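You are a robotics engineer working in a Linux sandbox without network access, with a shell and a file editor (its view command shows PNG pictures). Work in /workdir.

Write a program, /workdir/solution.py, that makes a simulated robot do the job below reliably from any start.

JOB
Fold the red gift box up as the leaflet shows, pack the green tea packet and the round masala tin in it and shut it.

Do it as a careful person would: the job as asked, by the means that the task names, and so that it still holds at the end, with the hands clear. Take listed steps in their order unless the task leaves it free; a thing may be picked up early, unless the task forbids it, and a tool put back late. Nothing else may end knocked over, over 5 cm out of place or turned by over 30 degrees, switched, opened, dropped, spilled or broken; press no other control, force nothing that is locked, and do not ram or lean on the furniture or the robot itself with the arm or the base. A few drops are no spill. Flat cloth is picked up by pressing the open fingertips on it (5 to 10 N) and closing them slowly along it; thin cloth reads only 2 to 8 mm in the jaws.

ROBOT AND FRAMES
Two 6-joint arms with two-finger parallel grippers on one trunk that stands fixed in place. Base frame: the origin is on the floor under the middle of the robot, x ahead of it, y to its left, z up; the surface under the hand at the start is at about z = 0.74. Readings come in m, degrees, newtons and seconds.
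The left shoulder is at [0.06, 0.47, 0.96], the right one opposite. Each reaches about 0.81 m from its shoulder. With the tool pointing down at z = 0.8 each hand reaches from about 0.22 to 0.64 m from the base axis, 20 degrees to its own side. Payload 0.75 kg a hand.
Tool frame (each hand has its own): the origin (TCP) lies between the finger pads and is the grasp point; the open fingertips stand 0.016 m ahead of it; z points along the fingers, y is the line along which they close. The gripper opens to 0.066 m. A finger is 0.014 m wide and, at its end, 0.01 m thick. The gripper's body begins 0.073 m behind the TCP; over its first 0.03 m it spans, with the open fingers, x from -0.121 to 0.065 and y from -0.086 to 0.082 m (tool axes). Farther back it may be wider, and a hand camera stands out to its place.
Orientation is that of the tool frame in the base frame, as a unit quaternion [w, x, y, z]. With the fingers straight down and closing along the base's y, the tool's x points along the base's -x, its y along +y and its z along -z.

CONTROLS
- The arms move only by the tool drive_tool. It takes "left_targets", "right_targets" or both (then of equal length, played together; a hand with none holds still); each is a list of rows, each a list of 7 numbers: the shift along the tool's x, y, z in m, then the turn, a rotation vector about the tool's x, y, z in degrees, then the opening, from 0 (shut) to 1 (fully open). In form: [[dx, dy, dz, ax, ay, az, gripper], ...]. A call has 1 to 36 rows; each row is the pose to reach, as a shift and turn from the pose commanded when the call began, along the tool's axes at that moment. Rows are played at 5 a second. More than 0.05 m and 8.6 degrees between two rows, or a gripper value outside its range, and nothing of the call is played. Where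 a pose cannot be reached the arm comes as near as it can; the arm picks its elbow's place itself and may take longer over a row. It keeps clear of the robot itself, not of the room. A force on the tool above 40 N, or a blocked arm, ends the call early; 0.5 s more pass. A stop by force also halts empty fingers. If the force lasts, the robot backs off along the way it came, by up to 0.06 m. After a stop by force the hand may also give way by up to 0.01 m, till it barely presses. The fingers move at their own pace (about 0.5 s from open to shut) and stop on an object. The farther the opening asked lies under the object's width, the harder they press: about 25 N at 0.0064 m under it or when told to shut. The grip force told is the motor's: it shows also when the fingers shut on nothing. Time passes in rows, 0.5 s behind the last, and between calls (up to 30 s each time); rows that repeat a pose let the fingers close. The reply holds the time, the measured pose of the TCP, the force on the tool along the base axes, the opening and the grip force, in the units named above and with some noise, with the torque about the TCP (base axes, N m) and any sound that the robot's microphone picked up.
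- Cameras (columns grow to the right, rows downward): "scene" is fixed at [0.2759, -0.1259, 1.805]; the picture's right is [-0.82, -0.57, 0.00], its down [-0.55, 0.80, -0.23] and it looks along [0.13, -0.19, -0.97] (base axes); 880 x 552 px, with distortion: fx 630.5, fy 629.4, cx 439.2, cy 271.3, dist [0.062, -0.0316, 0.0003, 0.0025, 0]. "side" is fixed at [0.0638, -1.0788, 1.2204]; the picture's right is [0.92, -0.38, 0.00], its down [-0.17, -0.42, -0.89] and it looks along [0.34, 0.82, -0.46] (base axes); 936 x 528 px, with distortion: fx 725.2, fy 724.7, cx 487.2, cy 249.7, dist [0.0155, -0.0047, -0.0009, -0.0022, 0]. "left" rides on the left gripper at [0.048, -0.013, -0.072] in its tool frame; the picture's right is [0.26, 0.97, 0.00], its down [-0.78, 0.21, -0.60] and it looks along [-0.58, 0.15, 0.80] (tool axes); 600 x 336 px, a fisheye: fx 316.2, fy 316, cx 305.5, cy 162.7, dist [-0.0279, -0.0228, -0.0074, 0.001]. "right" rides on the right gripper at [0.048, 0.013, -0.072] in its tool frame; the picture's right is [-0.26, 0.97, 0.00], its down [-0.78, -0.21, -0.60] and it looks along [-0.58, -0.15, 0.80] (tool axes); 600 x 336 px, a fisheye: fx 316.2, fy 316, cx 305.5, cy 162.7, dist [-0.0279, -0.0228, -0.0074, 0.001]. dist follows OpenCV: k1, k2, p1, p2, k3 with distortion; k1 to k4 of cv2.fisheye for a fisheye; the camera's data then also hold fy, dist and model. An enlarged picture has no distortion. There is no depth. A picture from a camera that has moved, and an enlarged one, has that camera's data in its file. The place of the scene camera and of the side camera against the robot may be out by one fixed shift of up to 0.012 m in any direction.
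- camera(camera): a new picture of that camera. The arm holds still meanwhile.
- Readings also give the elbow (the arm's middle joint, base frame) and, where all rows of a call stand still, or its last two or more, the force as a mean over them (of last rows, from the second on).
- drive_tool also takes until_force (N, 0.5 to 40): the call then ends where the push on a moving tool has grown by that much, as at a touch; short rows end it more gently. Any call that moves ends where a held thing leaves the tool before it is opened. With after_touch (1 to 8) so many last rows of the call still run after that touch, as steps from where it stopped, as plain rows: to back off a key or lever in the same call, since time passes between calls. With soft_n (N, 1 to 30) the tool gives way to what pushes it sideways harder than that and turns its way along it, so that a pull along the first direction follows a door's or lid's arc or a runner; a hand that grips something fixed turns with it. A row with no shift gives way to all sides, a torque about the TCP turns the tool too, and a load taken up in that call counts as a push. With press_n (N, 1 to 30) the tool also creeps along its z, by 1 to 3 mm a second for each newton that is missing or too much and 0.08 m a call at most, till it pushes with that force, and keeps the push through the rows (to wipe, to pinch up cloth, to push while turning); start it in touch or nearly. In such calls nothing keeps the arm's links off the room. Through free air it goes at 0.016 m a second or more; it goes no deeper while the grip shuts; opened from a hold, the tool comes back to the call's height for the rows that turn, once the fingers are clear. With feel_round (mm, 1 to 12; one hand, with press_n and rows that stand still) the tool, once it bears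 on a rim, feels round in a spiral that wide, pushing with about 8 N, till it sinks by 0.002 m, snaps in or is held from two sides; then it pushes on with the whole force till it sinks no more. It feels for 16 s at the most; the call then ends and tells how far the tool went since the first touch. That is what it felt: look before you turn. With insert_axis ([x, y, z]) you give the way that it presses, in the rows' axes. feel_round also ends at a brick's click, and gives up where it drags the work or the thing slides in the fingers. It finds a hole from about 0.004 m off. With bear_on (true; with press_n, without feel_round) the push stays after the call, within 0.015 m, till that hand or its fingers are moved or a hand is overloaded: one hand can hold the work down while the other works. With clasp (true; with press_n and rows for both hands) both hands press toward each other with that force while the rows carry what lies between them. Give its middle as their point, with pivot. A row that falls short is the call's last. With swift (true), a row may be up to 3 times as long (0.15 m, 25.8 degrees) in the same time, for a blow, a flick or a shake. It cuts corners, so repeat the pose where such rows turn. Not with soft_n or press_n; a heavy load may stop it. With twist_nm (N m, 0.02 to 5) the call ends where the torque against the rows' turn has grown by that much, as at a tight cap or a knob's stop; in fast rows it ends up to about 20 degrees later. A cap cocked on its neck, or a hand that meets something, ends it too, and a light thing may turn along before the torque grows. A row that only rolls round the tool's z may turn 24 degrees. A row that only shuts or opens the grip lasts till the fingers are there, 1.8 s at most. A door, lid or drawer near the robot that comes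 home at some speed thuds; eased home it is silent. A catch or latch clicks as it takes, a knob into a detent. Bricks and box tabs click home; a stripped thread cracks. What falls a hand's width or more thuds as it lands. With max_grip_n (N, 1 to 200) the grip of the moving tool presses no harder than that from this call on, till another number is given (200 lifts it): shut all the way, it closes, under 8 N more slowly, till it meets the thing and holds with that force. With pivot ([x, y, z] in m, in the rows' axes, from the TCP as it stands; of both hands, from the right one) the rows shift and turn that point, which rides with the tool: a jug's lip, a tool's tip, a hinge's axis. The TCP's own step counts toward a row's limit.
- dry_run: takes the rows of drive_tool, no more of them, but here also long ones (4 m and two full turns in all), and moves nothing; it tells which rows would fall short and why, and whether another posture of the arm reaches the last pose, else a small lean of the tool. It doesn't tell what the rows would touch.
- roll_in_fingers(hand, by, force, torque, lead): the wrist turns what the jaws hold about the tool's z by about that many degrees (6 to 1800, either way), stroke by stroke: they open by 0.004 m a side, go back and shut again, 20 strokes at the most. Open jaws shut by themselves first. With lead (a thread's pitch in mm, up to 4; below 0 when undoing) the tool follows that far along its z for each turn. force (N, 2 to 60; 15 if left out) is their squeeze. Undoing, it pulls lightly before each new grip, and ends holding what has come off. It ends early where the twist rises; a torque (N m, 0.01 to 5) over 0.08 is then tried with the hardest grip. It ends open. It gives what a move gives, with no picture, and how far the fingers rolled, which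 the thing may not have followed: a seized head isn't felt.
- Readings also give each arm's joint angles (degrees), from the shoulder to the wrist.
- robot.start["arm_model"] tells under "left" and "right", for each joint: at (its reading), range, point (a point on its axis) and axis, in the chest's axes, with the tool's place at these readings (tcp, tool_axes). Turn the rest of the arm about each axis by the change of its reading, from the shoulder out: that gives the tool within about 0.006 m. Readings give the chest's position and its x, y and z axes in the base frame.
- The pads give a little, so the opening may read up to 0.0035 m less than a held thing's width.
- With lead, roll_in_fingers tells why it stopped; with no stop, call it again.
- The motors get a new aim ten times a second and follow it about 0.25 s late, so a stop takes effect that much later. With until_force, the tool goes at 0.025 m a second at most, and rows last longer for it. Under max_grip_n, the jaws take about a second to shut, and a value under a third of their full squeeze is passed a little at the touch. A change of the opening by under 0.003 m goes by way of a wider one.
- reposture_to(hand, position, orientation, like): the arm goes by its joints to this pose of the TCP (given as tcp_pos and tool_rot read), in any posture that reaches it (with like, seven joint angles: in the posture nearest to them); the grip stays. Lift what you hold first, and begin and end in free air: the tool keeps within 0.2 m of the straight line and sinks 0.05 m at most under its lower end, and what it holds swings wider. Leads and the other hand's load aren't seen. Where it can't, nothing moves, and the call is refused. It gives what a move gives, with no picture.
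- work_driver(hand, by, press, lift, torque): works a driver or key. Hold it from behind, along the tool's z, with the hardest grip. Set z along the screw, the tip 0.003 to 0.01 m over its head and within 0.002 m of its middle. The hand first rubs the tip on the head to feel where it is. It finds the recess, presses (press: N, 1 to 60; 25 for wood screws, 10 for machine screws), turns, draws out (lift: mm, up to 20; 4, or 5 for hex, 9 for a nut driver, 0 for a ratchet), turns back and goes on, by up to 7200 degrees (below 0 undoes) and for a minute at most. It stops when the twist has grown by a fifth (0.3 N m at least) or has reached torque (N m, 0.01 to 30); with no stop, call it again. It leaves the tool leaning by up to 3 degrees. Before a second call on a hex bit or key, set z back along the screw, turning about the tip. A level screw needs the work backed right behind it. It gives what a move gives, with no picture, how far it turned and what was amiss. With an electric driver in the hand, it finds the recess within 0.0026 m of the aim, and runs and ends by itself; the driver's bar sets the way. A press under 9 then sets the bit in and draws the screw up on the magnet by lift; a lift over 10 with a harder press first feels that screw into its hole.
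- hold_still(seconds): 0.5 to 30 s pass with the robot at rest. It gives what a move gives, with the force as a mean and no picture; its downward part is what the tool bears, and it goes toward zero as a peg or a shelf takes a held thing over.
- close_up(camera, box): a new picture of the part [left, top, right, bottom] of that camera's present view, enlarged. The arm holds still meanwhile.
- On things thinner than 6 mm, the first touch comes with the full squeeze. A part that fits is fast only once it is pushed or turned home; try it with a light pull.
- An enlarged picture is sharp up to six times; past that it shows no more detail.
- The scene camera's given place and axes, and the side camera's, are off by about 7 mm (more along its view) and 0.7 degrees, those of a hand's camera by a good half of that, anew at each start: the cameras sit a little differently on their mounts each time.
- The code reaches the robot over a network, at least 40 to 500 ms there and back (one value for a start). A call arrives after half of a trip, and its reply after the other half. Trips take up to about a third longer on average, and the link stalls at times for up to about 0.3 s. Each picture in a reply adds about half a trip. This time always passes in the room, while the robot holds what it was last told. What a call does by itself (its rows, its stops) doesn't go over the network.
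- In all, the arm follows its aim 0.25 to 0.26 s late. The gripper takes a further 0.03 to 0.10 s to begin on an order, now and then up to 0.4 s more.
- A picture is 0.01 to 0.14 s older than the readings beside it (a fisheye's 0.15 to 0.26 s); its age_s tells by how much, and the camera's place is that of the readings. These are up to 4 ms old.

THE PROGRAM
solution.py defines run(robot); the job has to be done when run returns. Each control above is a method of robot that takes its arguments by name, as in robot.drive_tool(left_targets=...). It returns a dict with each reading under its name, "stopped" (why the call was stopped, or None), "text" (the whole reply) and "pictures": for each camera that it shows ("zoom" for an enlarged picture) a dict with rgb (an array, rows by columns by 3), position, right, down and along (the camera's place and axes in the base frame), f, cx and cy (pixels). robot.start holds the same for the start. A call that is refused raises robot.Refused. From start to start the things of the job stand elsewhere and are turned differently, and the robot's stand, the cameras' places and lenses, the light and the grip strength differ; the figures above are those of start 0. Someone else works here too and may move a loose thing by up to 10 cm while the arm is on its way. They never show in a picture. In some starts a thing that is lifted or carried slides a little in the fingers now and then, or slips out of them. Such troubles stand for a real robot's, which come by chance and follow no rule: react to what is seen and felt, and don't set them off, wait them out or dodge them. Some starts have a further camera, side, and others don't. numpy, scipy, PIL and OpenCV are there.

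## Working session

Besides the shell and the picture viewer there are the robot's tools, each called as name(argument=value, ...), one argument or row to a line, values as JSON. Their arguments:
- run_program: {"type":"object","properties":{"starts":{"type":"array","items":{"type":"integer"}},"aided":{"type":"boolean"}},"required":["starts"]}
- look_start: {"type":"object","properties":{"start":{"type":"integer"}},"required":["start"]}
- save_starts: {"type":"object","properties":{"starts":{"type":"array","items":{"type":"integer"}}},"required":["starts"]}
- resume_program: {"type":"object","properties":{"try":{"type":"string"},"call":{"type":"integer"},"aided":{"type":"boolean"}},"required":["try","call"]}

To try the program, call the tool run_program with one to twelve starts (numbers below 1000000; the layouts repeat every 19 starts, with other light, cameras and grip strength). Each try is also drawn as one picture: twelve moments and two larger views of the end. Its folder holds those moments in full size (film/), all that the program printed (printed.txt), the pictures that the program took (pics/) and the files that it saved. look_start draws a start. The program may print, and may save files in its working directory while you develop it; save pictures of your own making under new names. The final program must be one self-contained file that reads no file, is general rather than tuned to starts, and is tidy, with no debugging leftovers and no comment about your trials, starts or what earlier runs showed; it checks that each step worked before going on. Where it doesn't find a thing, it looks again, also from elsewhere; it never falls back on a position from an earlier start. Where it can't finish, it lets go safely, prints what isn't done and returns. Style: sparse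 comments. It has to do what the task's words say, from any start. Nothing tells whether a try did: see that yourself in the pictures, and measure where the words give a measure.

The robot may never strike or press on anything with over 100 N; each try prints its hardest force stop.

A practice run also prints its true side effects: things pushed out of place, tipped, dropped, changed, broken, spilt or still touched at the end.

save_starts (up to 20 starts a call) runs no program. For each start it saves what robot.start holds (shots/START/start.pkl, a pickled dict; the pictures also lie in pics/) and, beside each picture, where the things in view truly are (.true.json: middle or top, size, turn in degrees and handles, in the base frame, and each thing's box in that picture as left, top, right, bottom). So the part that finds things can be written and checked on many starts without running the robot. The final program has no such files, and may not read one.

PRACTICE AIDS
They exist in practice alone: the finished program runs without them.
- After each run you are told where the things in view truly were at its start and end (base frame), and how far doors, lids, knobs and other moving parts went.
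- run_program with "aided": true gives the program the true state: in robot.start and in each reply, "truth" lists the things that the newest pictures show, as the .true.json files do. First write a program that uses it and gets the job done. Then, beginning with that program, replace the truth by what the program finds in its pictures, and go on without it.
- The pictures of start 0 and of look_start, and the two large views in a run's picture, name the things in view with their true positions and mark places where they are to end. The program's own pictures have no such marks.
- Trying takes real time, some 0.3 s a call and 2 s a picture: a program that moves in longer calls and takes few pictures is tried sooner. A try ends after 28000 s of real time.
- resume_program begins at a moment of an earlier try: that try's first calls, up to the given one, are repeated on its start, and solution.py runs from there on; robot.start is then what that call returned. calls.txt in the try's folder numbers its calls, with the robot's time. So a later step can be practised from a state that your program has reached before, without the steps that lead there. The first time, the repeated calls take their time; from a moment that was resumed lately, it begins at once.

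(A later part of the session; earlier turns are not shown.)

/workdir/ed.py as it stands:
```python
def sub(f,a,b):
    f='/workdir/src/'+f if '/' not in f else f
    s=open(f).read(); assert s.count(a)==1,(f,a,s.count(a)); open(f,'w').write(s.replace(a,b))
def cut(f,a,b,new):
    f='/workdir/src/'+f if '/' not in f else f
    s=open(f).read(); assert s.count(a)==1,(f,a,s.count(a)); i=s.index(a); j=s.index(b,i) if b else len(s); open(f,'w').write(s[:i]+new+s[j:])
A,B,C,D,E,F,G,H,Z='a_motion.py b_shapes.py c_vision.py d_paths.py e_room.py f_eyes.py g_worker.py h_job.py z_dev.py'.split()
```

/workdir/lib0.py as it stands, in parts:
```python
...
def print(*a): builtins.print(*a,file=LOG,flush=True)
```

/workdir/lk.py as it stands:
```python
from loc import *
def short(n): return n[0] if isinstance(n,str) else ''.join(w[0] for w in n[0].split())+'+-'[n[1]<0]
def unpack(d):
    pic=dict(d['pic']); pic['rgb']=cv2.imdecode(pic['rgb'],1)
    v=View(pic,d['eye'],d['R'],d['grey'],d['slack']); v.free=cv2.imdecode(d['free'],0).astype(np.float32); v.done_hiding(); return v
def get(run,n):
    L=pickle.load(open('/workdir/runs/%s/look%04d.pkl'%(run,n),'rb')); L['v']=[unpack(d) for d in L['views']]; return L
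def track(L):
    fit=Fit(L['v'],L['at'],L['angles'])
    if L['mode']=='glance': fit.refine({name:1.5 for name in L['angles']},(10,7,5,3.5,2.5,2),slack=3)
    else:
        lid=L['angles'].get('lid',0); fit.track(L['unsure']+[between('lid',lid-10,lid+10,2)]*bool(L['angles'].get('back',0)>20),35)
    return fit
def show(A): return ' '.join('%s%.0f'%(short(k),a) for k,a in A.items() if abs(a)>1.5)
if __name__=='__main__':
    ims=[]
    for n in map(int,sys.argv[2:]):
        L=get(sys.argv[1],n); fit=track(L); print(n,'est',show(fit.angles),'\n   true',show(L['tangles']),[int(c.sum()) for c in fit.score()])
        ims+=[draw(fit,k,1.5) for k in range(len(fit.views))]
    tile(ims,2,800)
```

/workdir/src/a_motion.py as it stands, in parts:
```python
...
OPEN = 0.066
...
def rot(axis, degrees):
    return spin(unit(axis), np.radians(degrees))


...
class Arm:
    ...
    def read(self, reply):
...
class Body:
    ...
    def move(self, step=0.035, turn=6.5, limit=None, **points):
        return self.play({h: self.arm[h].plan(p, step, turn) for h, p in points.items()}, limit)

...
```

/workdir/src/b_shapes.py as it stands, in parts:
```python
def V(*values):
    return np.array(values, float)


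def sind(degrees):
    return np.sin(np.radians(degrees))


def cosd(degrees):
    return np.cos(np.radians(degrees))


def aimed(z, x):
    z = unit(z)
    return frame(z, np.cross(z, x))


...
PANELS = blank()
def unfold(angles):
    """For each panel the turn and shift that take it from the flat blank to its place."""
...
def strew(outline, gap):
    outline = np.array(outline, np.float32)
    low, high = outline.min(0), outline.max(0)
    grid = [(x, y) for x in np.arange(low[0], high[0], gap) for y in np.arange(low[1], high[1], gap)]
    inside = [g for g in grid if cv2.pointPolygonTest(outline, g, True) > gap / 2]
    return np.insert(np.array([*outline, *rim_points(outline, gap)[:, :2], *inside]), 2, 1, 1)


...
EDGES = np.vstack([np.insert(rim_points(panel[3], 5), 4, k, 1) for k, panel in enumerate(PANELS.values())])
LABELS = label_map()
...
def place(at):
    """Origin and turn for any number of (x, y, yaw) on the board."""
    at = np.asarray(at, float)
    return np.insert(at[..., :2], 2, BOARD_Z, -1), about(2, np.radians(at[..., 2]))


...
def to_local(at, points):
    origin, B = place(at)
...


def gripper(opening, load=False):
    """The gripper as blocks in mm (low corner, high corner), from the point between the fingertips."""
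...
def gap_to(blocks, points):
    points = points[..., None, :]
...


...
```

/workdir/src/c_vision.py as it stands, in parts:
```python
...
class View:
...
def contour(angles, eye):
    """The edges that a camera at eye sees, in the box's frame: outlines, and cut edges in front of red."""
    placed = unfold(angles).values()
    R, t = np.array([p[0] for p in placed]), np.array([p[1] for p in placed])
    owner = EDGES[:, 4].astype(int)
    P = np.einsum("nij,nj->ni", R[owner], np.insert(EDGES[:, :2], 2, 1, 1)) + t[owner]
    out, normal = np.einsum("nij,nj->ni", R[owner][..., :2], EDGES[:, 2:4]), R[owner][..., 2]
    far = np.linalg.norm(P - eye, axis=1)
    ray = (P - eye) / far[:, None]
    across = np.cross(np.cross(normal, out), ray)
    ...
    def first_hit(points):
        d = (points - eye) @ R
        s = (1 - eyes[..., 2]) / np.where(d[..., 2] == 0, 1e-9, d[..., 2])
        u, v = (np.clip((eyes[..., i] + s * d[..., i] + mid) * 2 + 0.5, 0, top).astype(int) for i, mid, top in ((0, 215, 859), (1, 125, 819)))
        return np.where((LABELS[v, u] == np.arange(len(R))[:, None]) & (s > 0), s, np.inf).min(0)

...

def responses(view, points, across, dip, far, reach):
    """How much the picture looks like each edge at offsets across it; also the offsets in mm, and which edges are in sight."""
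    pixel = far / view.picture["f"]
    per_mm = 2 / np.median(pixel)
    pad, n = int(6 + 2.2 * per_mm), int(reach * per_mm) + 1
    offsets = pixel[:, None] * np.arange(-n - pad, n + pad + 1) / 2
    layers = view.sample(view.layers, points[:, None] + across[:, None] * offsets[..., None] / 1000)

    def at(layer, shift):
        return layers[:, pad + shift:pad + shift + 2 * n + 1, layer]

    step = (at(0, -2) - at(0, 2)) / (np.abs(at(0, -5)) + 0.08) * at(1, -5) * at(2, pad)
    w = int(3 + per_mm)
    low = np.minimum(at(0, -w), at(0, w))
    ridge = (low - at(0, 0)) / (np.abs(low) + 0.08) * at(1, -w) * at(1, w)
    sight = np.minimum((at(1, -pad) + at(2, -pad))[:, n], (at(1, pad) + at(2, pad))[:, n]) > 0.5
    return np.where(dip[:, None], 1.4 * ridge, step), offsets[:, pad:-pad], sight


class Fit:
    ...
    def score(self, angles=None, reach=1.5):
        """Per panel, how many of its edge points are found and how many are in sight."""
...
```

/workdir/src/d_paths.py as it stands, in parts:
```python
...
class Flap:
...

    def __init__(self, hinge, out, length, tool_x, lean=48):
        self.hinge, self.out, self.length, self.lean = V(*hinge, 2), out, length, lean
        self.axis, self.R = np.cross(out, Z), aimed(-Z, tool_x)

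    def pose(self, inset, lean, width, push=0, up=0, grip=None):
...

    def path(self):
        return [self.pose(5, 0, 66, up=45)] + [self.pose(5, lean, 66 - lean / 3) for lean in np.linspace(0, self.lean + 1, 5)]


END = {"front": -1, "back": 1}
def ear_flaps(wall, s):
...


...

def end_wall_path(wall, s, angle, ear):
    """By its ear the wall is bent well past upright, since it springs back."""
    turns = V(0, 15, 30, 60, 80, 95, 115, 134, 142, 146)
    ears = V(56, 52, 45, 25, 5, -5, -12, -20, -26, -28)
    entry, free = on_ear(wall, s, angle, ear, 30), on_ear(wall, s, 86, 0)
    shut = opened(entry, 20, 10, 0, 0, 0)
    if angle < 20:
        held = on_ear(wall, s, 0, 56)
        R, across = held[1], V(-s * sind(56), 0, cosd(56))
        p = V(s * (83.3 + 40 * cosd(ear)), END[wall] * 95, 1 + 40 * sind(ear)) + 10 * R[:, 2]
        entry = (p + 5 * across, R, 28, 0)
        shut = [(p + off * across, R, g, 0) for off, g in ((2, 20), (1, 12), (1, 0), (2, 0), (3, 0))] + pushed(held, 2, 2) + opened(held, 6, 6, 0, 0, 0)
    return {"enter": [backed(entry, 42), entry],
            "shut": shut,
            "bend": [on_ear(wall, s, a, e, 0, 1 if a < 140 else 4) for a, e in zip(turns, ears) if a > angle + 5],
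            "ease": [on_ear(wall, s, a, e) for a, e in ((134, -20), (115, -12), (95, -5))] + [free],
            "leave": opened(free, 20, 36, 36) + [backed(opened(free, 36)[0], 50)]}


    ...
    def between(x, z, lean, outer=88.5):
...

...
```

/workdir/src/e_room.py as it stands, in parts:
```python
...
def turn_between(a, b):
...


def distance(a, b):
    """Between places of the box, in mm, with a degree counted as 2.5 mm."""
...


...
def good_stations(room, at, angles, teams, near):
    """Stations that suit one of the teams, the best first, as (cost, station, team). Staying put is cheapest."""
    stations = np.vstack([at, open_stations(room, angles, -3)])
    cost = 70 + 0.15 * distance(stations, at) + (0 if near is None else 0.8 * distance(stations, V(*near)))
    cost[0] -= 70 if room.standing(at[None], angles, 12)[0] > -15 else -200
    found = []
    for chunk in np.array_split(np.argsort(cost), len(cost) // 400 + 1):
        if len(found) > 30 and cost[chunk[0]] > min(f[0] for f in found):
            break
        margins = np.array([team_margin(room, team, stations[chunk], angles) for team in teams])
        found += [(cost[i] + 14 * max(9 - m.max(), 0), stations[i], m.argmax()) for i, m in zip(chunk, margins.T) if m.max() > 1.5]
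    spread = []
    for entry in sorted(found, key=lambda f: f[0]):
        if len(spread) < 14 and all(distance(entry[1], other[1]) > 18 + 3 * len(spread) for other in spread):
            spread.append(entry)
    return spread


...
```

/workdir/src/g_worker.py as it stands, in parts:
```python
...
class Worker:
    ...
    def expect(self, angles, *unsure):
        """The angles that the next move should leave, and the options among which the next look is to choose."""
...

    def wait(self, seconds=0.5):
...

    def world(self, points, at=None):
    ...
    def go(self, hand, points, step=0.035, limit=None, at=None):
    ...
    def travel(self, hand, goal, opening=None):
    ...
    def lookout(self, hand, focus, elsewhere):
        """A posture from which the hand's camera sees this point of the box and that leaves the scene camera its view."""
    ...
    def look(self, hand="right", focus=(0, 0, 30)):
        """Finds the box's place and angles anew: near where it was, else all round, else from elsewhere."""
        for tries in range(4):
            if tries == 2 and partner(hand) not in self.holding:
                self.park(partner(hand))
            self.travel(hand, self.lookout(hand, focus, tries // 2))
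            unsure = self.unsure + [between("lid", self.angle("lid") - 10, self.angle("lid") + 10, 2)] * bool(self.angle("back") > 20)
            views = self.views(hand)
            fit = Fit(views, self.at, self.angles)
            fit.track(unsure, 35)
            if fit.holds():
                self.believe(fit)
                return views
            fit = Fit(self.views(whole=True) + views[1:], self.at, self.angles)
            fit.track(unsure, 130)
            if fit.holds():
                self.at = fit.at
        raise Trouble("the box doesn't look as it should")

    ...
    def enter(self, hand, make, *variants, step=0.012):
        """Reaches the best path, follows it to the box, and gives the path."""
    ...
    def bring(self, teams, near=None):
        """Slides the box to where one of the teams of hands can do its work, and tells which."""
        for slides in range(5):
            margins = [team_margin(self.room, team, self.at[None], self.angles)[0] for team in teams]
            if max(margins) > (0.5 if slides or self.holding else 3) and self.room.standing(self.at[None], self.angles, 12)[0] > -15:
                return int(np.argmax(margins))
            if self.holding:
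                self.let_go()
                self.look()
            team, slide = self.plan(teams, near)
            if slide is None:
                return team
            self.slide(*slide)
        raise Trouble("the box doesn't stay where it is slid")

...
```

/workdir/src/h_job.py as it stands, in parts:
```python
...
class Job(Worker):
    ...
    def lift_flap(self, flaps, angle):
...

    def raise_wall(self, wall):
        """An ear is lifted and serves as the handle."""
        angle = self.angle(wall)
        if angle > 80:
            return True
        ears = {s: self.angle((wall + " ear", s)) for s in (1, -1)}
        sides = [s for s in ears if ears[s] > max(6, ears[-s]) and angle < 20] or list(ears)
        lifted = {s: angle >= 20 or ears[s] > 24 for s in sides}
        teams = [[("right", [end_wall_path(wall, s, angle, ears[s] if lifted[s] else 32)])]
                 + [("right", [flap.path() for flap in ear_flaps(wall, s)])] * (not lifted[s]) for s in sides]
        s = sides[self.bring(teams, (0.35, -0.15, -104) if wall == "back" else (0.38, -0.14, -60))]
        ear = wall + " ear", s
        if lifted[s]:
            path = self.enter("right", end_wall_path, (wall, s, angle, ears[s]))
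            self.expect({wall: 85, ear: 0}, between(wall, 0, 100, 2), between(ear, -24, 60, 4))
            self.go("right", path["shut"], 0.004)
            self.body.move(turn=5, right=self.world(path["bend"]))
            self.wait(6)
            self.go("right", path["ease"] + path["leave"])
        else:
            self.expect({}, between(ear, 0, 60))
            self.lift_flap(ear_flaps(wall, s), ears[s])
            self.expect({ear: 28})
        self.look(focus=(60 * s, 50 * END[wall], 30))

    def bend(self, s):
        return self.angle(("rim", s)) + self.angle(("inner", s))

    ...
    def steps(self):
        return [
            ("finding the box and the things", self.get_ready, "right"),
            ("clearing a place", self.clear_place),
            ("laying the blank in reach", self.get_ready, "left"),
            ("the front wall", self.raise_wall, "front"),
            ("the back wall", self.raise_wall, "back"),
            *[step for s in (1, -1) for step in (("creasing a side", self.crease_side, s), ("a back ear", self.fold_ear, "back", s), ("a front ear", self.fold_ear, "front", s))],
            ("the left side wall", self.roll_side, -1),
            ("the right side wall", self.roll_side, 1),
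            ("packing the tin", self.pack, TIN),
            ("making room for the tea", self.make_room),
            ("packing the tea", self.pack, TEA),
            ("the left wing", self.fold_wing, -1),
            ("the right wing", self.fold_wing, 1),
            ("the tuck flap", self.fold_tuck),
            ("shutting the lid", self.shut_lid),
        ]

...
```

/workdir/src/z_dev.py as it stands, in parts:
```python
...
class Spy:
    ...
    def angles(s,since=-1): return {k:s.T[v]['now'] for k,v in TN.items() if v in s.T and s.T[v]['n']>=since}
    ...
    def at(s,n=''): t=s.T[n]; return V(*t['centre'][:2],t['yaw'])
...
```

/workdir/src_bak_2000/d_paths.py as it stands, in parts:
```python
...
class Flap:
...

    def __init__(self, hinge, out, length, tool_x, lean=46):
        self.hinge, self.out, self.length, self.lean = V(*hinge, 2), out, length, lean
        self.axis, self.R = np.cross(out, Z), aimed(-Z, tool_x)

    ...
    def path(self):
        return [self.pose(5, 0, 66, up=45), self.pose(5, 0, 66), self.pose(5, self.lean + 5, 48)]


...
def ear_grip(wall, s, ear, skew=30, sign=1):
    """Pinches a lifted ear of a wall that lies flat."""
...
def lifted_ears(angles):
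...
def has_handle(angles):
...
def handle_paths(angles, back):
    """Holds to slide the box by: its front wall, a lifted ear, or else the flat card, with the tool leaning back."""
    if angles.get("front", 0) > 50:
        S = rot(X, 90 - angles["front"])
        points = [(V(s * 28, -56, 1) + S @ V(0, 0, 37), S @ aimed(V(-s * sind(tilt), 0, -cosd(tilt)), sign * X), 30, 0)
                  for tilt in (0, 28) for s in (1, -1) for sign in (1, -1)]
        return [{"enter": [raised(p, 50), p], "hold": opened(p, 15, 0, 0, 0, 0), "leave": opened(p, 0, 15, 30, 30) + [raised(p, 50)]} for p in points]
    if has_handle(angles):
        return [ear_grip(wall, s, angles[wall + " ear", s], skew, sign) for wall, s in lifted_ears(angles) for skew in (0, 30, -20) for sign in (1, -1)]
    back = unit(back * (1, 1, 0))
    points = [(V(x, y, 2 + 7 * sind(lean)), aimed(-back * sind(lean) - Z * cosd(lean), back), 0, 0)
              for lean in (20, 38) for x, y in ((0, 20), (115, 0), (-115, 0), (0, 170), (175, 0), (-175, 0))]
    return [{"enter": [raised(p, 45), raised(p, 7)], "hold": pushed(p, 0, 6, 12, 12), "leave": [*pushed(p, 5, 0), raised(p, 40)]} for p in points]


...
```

```bash
cd /workdir
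cp src_bak_2000/d_paths.py src_bak_2000/e_room.py src_bak_2000/g_worker.py src/ && cat > p3.py <<'E'
from ed import *
sub(D,"""        return [self.pose(5, 0, 66, up=45), self.pose(5, 0, 66), self.pose(5, self.lean + 5, 48)]""",
"""        return [self.pose(5, 0, 66, up=45)] + [self.pose(5, lean, 66 - lean / 3) for lean in np.linspace(0, self.lean + 1, 5)]""")
sub(D,"tool_x, lean=46)","tool_x, lean=48)")
sub(E,"m.argmax()) for i, m","np.minimum(m, 9).argmax()) for i, m")
sub(G,"return int(np.argmax(margins))","return int(np.argmax(np.minimum(margins, 6)))")
sub(G,"self.travel(hand, self.lookout(hand, focus, tries // 2))","self.travel(hand, self.lookout(hand, focus, tries // 2), OPEN)")
cut(H,"    def raise_wall(self, wall):","    def bend(self, s):",'''    def lift_ear(self, wall, s):
        ear = wall + " ear", s
        self.expect({}, between(ear, 0, 60))
        self.lift_flap(ear_flaps(wall, s), self.angle(ear))
        self.expect({ear: 28})
        self.look(focus=(90 * s, 70 * END[wall], 15))

    def make_handle(self):
        """Pressing on the flat blank doesn't turn it, so an ear is lifted to hold it by."""
        if has_handle(self.angles):
            return True
        ears = [("front", 1), ("back", 1), ("back", -1), ("front", -1)]
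        ears = [(wall, s) for wall, s in ears if self.angle((wall + " ear", s)) > 6] or ears
        teams = [[("right", [flap.path() for flap in ear_flaps(*ear)]), ("right", ear_grips(*ear, 30))] for ear in ears]
        self.lift_ear(*ears[self.bring(teams)])

    def raise_wall(self, wall):
        """A lifted ear serves as the handle."""
        angle = self.angle(wall)
        if angle > 80:
            return True
        ears = {s: self.angle((wall + " ear", s)) for s in (1, -1)}
        sides = [s for s in ears if ears[s] > max(6, ears[-s]) and angle < 20] or list(ears)
        lifted = {s: angle >= 20 or ears[s] > 22 for s in sides}
        teams = [[("right", [end_wall_path(wall, s, angle, ears[s] if lifted[s] else 32)])]
                 + [("right", [flap.path() for flap in ear_flaps(wall, s)])] * (not lifted[s]) for s in sides]
        s = sides[self.bring(teams, (0.35, -0.15, -104) if wall == "back" else (0.38, -0.14, -60))]
        if not lifted[s]:
            return self.lift_ear(wall, s)
        ear = wall + " ear", s
        path = self.enter("right", end_wall_path, (wall, s, angle, ears[s]))
        self.expect({wall: 85, ear: 0}, between(wall, 0, 100, 2), between(ear, -24, 60, 4))
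        self.go("right", path["shut"], 0.004)
        self.body.move(turn=5, right=self.world(path["bend"]))
        self.wait(6)
        self.go("right", path["ease"] + path["leave"])
        self.look(focus=(60 * s, 50 * END[wall], 30))

''')
sub(H,"""            ("the front wall", self.raise_wall""","""            ("lifting an ear", self.make_handle),
            ("the front wall", self.raise_wall""")
sub(D,"def end_wall_path(",'''def ear_grips(wall, s, ear):
    return [ear_grip(wall, s, ear, skew, sign) for skew in (0, 30, -20) for sign in (1, -1)]


def end_wall_path(''')
sub(D,"""[ear_grip(wall, s, angles[wall + " ear", s], skew, sign) for wall, s in lifted_ears(angles) for skew in (0, 30, -20) for sign in (1, -1)]""",
"""[path for wall, s in lifted_ears(angles) for path in ear_grips(wall, s, angles[wall + " ear", s])]""")
E
python3 p3.py && cat > t21.py <<'E'
from loc import *
def dense(angles,names):
    out=[]
    for name,(R,t) in unfold(angles).items():
        if name in names: out.append(strew(PANELS[name][3],5)@R.T+t)
    return np.vstack(out)
def path(s,tilt,az,roll,dh=0):
    t, z = V(0, cosd(84), sind(84)), -V(s * sind(tilt) * cosd(az), -sind(tilt) * sind(az), cosd(tilt))
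    R = aimed(z, -Z)@rot(Z,roll*s)
    tips = V((-7, -10, 0), (-7, 10, 0), (7, -10, 0), (7, 10, 0)) @ R.T
    def behind(ear, height, r=42):
        e, n = cosd(ear) * s * X + sind(ear) * np.cross(X, t), sind(ear) * s * X - cosd(ear) * np.cross(X, t)
        return (V(s * 83.3, 56, 1) + r * e + height * t + n * (1 - (tips @ n).min()), R, ear)
    return [behind(*w) for w in ((-18,16),(0, 17, 40), (20, 17, 40), (38, 18, 40), (55, 18, 40), (72, 19, 40), (90, 19, 40), (115, 18, 41), (137, 16, 43), (144, 15, 44),(120,14),(100,12),(85,11),(60,11))]
G=gripper(0)
for tilt,az,roll in [(54,15,0)]+[(t,a,r) for t in (40,46,52) for a in (0,15,25) for r in (-30,0,30)]:
    res=[]
    for names,A in (([('inner',1)],{('inner',1):20}),([('inner',1)],{('inner',1):33}),(['lid',('wing',1),'tuck','back'],{'back':88}),(['front',('front ear',1)],{'front':88}),([('back ear',1)],None)):
        g=[]
        for p,R,ear in path(1,tilt,az,roll):
            P=dense(A or {'back':84,('back ear',1):ear},names); g.append(gap_to(G if A else G[2:],(P-p)@R).min())
        res.append(min(g))
    print(tilt,az,roll,np.round(res))
E
python3 t21.py
```

```text
54 15 0 [ -6. -15.   2.   3.   6.]
40 0 -30 [ 13.   4. -15.  22.   3.]
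40 0 0 [ 17.   4. -14.  25.   0.]
40 0 30 [ 13.   4. -23.  29.   1.]
40 15 -30 [ 14.   3. -15.   9.   4.]
40 15 0 [ 15.   4. -14.  18.   4.]
40 15 30 [ 15.   2. -22.   8.   4.]
40 25 -30 [ 15.   3. -14.   5.   4.]
40 25 0 [ 14.   3. -14.  14.   4.]
40 25 30 [ 12.   3. -23.  -2.   4.]
46 0 -30 [  2.  -3. -15.  16.   5.]
46 0 0 [  7.  -5. -12.  20.   2.]
46 0 30 [  3.  -3. -23.  27.   3.]
46 15 -30 [  4.  -5. -15.   2.   5.]
46 15 0 [ 5. -5. -7. 11.  5.]
46 15 30 [  5.  -4. -23.   4.   5.]
46 25 -30 [  4.  -4. -14.  -1.   5.]
46 25 0 [  3.  -4. -10.  10.   5.]
46 25 30 [  2.  -3. -22.  -4.   5.]
52 0 -30 [ -4. -10. -15.  12.   6.]
52 0 0 [ -2. -11.  -5.  15.   4.]
52 0 30 [ -4.  -9. -23.  27.   3.]
52 15 -30 [ -2. -11. -15.  -4.   6.]
52 15 0 [ -4. -12.  -2.   5.   6.]
52 15 30 [ -3. -10. -22.   3.   6.]
52 25 -30 [ -3. -12. -10.  -7.   6.]
52 25 0 [ -5. -12.  -4.   2.   6.]
52 25 30 [ -4. -10. -19.  -7.   5.]
```

```bash
cd /workdir && cat > t21b.py <<'E'
exec(open('t21.py').read().split("for tilt,az,roll in [(54")[0])
I=dense({('inner',1):32},[('inner',1)]); W=dense({'back':86},['lid',('wing',1),'tuck','back']); Fw=dense({'front':86},['front',('front ear',1)])
for tilt,az,roll in [(54,15,0),(46,15,0),(40,15,0),(62,15,0),(50,30,-10),(45,40,-10)]:
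    P=path(1,tilt,az,roll)
    print(tilt,az,roll)
    for nm,S in (('inner',I),('wing',W),('front',Fw)):
        print('  ',nm,[int(gap_to(G,(S-p)@R).min()) for p,R,e in P], [int(np.argmin([gap_to(G[k:k+1],(S-p)@R).min() for k in range(8)])) for p,R,e in P])
best={}
for tilt in range(24,66,4):
  for az in range(-20,51,10):
    for roll in range(-90,91,15):
        for k,(p,R,e) in enumerate(path(1,tilt,az,roll)):
            if k in (0,2,4,6,7,9):
                g=min(gap_to(G,(S[::2]-p)@R).min() for S in (I,W,Fw))
                best.setdefault(k,[]).append((round(g),tilt,az,roll))
for k,v in best.items(): print(k,sorted(v,reverse=True)[:7])
E
python3 t21b.py
```

```text
54 15 0
   inner [1, 4, 6, 6, 1, -4, -8, 0, 4, 5, -2, -9, -14, -3] [5, 5, 5, 5, 5, 5, 5, 5, 5, 5, 5, 5, 5, 5]
   wing [3, 9, 14, 16, 18, 23, 28, 21, 10, 6, 20, 29, 28, 19] [6, 6, 6, 6, 6, 6, 6, 4, 4, 4, 4, 6, 6, 6]
   front [55, 51, 48, 46, 43, 38, 28, 16, 6, 3, 11, 17, 27, 39] [4, 4, 4, 4, 4, 4, 4, 4, 4, 4, 4, 4, 4, 4]
46 15 0
   inner [6, 10, 12, 12, 8, 2, 1, 10, 16, 17, 9, 1, -3, 3] [5, 5, 5, 5, 5, 5, 5, 5, 5, 5, 5, 5, 5, 5]
   wing [-10, -3, 1, 3, 10, 17, 20, 9, -1, -3, 8, 21, 21, 12] [6, 6, 6, 6, 6, 6, 6, 4, 4, 4, 4, 4, 6, 6]
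   front [56, 52, 49, 47, 45, 41, 33, 23, 13, 10, 18, 24, 30, 40] [4, 4, 4, 4, 4, 4, 4, 4, 4, 4, 4, 4, 4, 4]
40 15 0
   inner [11, 15, 17, 18, 14, 12, 12, 20, 25, 27, 18, 10, 4, 8] [5, 5, 5, 5, 5, 5, 5, 5, 5, 5, 5, 5, 5, 5]
   wing [-11, -12, -8, -3, 4, 10, 16, 0, -9, -12, 0, 12, 17, 7] [6, 6, 6, 6, 6, 6, 6, 4, 4, 4, 4, 4, 6, 6]
   front [57, 54, 50, 49, 47, 44, 38, 27, 19, 18, 22, 28, 34, 42] [4, 4, 4, 4, 4, 4, 4, 4, 4, 4, 4, 4, 4, 4]
62 15 0
   inner [-2, 0, 3, 1, -3, -10, -14, -11, -7, -5, -12, -14, -14, -6] [5, 5, 5, 5, 5, 5, 5, 5, 5, 5, 5, 5, 5, 5]
   wing [17, 24, 29, 31, 30, 31, 29, 26, 20, 17, 25, 31, 32, 30] [6, 6, 6, 6, 6, 6, 1, 3, 3, 3, 3, 1, 1, 6]
   front [54, 51, 48, 45, 42, 36, 25, 8, 0, -3, 3, 14, 25, 39] [4, 4, 4, 4, 4, 4, 4, 4, 4, 4, 4, 4, 4, 4]
50 30 -10
   inner [-3, 0, 1, 0, -2, -4, 0, 9, 14, 15, 8, -1, -7, -5] [5, 5, 5, 5, 5, 5, 5, 5, 5, 5, 5, 5, 5, 5]
   wing [-5, 2, 10, 20, 30, 33, 30, 19, 6, 2, 17, 32, 33, 33] [6, 6, 6, 6, 6, 1, 1, 4, 4, 4, 4, 1, 1, 6]
   front [32, 27, 26, 28, 29, 27, 21, 9, 0, 0, 4, 12, 18, 26] [4, 4, 4, 4, 4, 4, 4, 4, 4, 4, 4, 4, 4, 4]
45 40 -10
   inner [-4, -2, -1, 0, 0, 4, 8, 19, 25, 26, 18, 7, 0, -3] [5, 5, 5, 5, 5, 5, 5, 5, 5, 5, 5, 5, 5, 5]
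   wing [-13, -5, 3, 13, 21, 28, 31, 25, 9, 4, 21, 32, 32, 22] [6, 6, 6, 6, 6, 6, 1, 4, 4, 4, 4, 1, 6, 6]
   front [22, 15, 16, 21, 24, 24, 18, 2, -1, -1, 0, 7, 17, 20] [4, 4, 4, 4, 4, 4, 5, 5, 5, 5, 5, 5, 5, 4]
0 [(26, 60, -20, -30), (26, 52, -20, -45), (26, 44, -20, 30), (25, 48, -20, 30), (25, 44, -20, -60), (25, 40, -20, 30), (24, 64, -20, -15)]
2 [(20, 48, -20, 45), (20, 44, -20, 45), (20, 36, 40, 60), (19, 44, -20, 60), (19, 36, 40, -45), (18, 52, -20, 45), (18, 44, -10, 45)]
4 [(25, 36, 30, 75), (24, 36, 20, 75), (23, 40, 20, 75), (23, 36, 40, 60), (22, 40, 30, 60), (21, 40, 10, 75), (21, 32, 40, -30)]
6 [(25, 36, 40, -15), (21, 28, 50, 75), (20, 40, 50, -30), (20, 36, 50, -90), (19, 36, 50, -30), (19, 32, 50, 75), (18, 40, 50, -60)]
7 [(19, 36, 40, -90), (17, 36, 40, 90), (16, 36, 50, -90), (16, 32, 50, 90), (16, 32, 50, -90), (16, 32, 40, 90), (15, 40, 40, -75)]
9 [(6, 48, 30, 0), (5, 40, 50, -30), (5, 32, 50, 90), (5, 32, 50, -90), (4, 44, 30, 0), (4, 44, 20, -75), (4, 36, 50, -45)]
```

```bash
cd /workdir && cat > t21c.py <<'E'
exec(open('t21.py').read().split("for tilt,az,roll in [(54")[0])
I=dense({('inner',1):28},[('inner',1)]); W=dense({'back':86},['lid',('wing',1),'tuck','back']); Fw=dense({'front':86},['front',('front ear',1)])
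best={}
for tilt in range(38,58,3):
  for az in range(0,36,5):
        for k,(p,R,e) in enumerate(path(1,tilt,az,0)):
                g=[int(gap_to(G,(S[::2]-p)@R).min()) for S in (I,W,Fw)]
                best.setdefault((k,e),[]).append((min(g),tilt,az))
for k,v in best.items(): print(k,sorted(v,reverse=True)[:6])
E
python3 t21c.py
```

```text
(0, -18) [(9, 56, 0), (5, 56, 5), (4, 53, 0), (3, 56, 10), (3, 53, 5), (2, 53, 10)]
(1, 0) [(11, 56, 0), (9, 56, 5), (8, 53, 10), (8, 53, 5), (8, 53, 0), (6, 56, 10)]
(2, 20) [(13, 56, 0), (11, 56, 5), (11, 53, 10), (11, 53, 5), (10, 53, 0), (9, 56, 10)]
(3, 38) [(12, 56, 0), (11, 53, 5), (10, 56, 5), (10, 53, 10), (9, 53, 0), (9, 50, 15)]
(4, 55) [(10, 50, 5), (10, 47, 10), (10, 47, 5), (9, 53, 0), (9, 50, 0), (9, 47, 15)]
(5, 72) [(16, 38, 5), (15, 41, 0), (14, 41, 10), (14, 41, 5), (14, 38, 0), (12, 41, 15)]
(6, 90) [(15, 38, 15), (14, 41, 20), (14, 41, 15), (14, 41, 10), (13, 41, 25), (12, 41, 35)]
(7, 115) [(15, 44, 25), (13, 47, 25), (12, 47, 20), (11, 47, 15), (11, 44, 20), (11, 41, 30)]
(8, 137) [(8, 47, 25), (7, 53, 15), (7, 50, 25), (7, 50, 20), (6, 53, 10), (6, 47, 30)]
(9, 144) [(5, 53, 15), (5, 50, 20), (5, 47, 30), (4, 50, 30), (4, 50, 25), (4, 47, 25)]
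(10, 120) [(14, 44, 25), (11, 47, 25), (10, 47, 20), (10, 47, 15), (10, 44, 20), (10, 41, 25)]
(11, 100) [(15, 38, 20), (13, 38, 25), (12, 41, 30), (12, 41, 25), (12, 41, 20), (12, 41, 15)]
(12, 85) [(11, 38, 25), (11, 38, 20), (11, 38, 15), (11, 38, 10), (11, 38, 5), (8, 38, 30)]
(13, 60) [(13, 41, 5), (13, 41, 0), (12, 38, 5), (12, 38, 0), (11, 44, 0), (10, 44, 5)]
```

```bash
cd /workdir && cat > reg.py <<'E'
from lk import *
from multiprocessing import Pool
def one(f):
    run,n=f.split('/')[-2],int(f[-8:-4]); L=get(run,n)
    if L['true'] is None or len(L['v'])<2 or distance(L['at'],L['true'])>35 or not any(abs(a)>5 for a in L['tangles'].values()): return
    if L['mode']!='look' and '-g' not in sys.argv: return
    fit=track(L); t=L['true']; e=np.r_[to_local(t,place(fit.at)[0])[0,:2],turn_between(t[2],fit.at[2])]
    A,T=dict(fit.angles),dict(L['tangles'])
    for D in (A,T):
        for s in (1,-1): D['inner',s]=D.get(('inner',s),0)+D.pop(('rim',s),0)
    bad={k:A.get(k,0)-a for k,a in T.items() if abs(A.get(k,0)-a)>4}
    f,c=(int(x.sum()) for x in fit.score())
    return '%s %d %d/%d e %s %s'%(run,n,f,c,e.round(1),show(bad)),sum(min(abs(x),20) for x in bad.values()),f/c
if __name__=='__main__':
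    fs=sorted(f for a in sys.argv[1:] if a[0]!='-' for f in glob.glob('/workdir/runs/%s/look*.pkl'%a))
    R=[r for r in Pool(2).map(one,fs) if r]
    for r in R:
        if r[1] or r[2]<.62: print(r[0])
    print(len(R),'bad',sum(r[1] for r in R),'ratio',np.mean([r[2] for r in R]))
E
export OMP_NUM_THREADS=1; time python3 reg.py '071*' 078_start10 > v/r0.txt; tail -1 v/r0.txt
cat > p4.py <<'E'
from ed import *
cut(C,"        return np.where((LABELS[v, u] ==","def responses(",'''        s = np.where((LABELS[v, u] == np.arange(len(R))[:, None]) & (s > 0), s, np.inf)
        return s.min(0), s.argmin(0)

    hit = {s: np.isfinite(first_hit(P + s * across)[0]) for s in (-4, -1.2, 1.2, 4)}
    facing = (out * ray).sum(1) < 0
    own = np.sign((across * out).sum(1))
    side = (hit[-4] & ~hit[1.2] & ~hit[4]).astype(int) - (hit[4] & ~hit[-1.2] & ~hit[-4])
    half = np.abs((normal * across).sum(1))
    folded = LABELS[tuple((((EDGES[:, :2] + 0.9 * EDGES[:, 2:4] + (215, 125)) * 2 + 0.5).astype(int)).T[::-1])] >= 0
    cut = facing & ~folded
    depth, behind = first_hit(P + 2.5 * own[:, None] * across)
    shaded = ((depth - 1) * far > 6) & (np.abs((normal * R[behind][..., 2]).sum(1)) < 0.8)
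    on_red = hit[-4] & hit[4] & ~folded & (cut & (half > 0.55) | shaded) & (P[:, 2] > 12)
    keep = ((side * own > 0) | (side != 0) & (half > 0.9) | on_red) & (first_hit(P)[0] > 1 - 4 / far) & (sine > 0.3)
    across = across * np.where(on_red, own, side)[:, None]
    P = P + across * np.where(cut, -half * ~on_red, half)[:, None]
    return P[keep], across[keep], on_red[keep], owner[keep], far[keep]


''')
sub(C,"outlines, and cut edges in front of red","outlines, and edges in front of red")
sub(C,"def responses(view, points, across, dip,","def responses(view, points, across, on_red,")
sub(C,"""    sight = np.minimum((at""","""    shade = np.abs(at(0, -2) - at(0, 2)) / (np.maximum(at(0, -5), at(0, 5)).clip(0) + 0.08) * at(1, -5) * at(1, 5)
    sight = np.minimum((at""")
sub(C,"np.where(dip[:, None], 1.4 * ridge, step)","np.where(on_red[:, None], np.maximum(1.4 * ridge, 1.3 * shade), step)")
s=open('src/'+C).read().replace('dip','on_red'); open('src/'+C,'w').write(s)
E
python3 p4.py; python3 reg.py '071*' 078_start10 > v/r1.txt; cat v/r0.txt | cut -c1-120; echo; cat v/r1.txt | cut -c1-120
```

```text
40 bad 202.02632343141016 ratio 0.8801792639147099
071_start15 231 488/516 e [0.5 0.8 0.8] be-14
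071_start16 117 391/460 e [ 0.5  0.1 -0.1] f-7
071_start16 132 404/467 e [1.1 0.3 0.5] f-9
071_start16 209 521/561 e [-0.5 -0.1  0. ] be-13
078_start10 177 263/447 e [ 1.1 -0.5 -0. ] 
078_start10 249 251/476 e [ 0.6  0.  -0.3] f-14 fe+4
078_start10 327 376/422 e [-0.7 -0.2  0.1] be-11
078_start10 402 462/509 e [-0.8 -0.6  0. ] i+8
078_start10 431 342/370 e [-0.1 -0.2  0.1] fe+-86 i+5
078_start10 501 329/376 e [ 0.6  0.4 -0.3] be-14
078_start10 562 312/371 e [-0.2  0.6  0.1] be-14 i--9
078_start10 604 309/363 e [-0.5  0.1  0. ] be-15
078_start10 628 273/444 e [1.9 0.3 0.2] o+-4 o-12 i--10
078_start10 652 381/442 e [2.  0.7 0.3] o-5 i--10
078_start10 696 394/453 e [-0.1 -0.  -0.4] fe-5
40 bad 202.02632343141016 ratio 0.8801792639147099

071_start15 231 488/527 e [0.5 0.8 0.8] be-14
071_start16 209 527/568 e [-0.4 -0.1  0. ] be-13
078_start10 177 263/447 e [ 1.1 -0.5 -0. ] 
078_start10 249 322/548 e [ 0.6 -0.1 -0.3] fe+4
078_start10 327 377/423 e [-0.6 -0.2  0. ] be-11
078_start10 402 471/524 e [-0.9 -0.5  0. ] i+8
078_start10 431 379/422 e [ 0.2 -0.6  0.1] i+5
078_start10 562 326/399 e [0.1 0.7 0.1] be-14 i--9
078_start10 604 322/387 e [-0.1  0.1  0.1] be-15
078_start10 628 264/463 e [1.3 0.7 0.2] o-11 i--8
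078_start10 652 392/468 e [2.2 0.7 0.3] o-5 i--11
40 bad 129.74748777676598 ratio 0.8807175567431369
real	1m10.336s
user	1m49.918s
sys	0m1.104s
```

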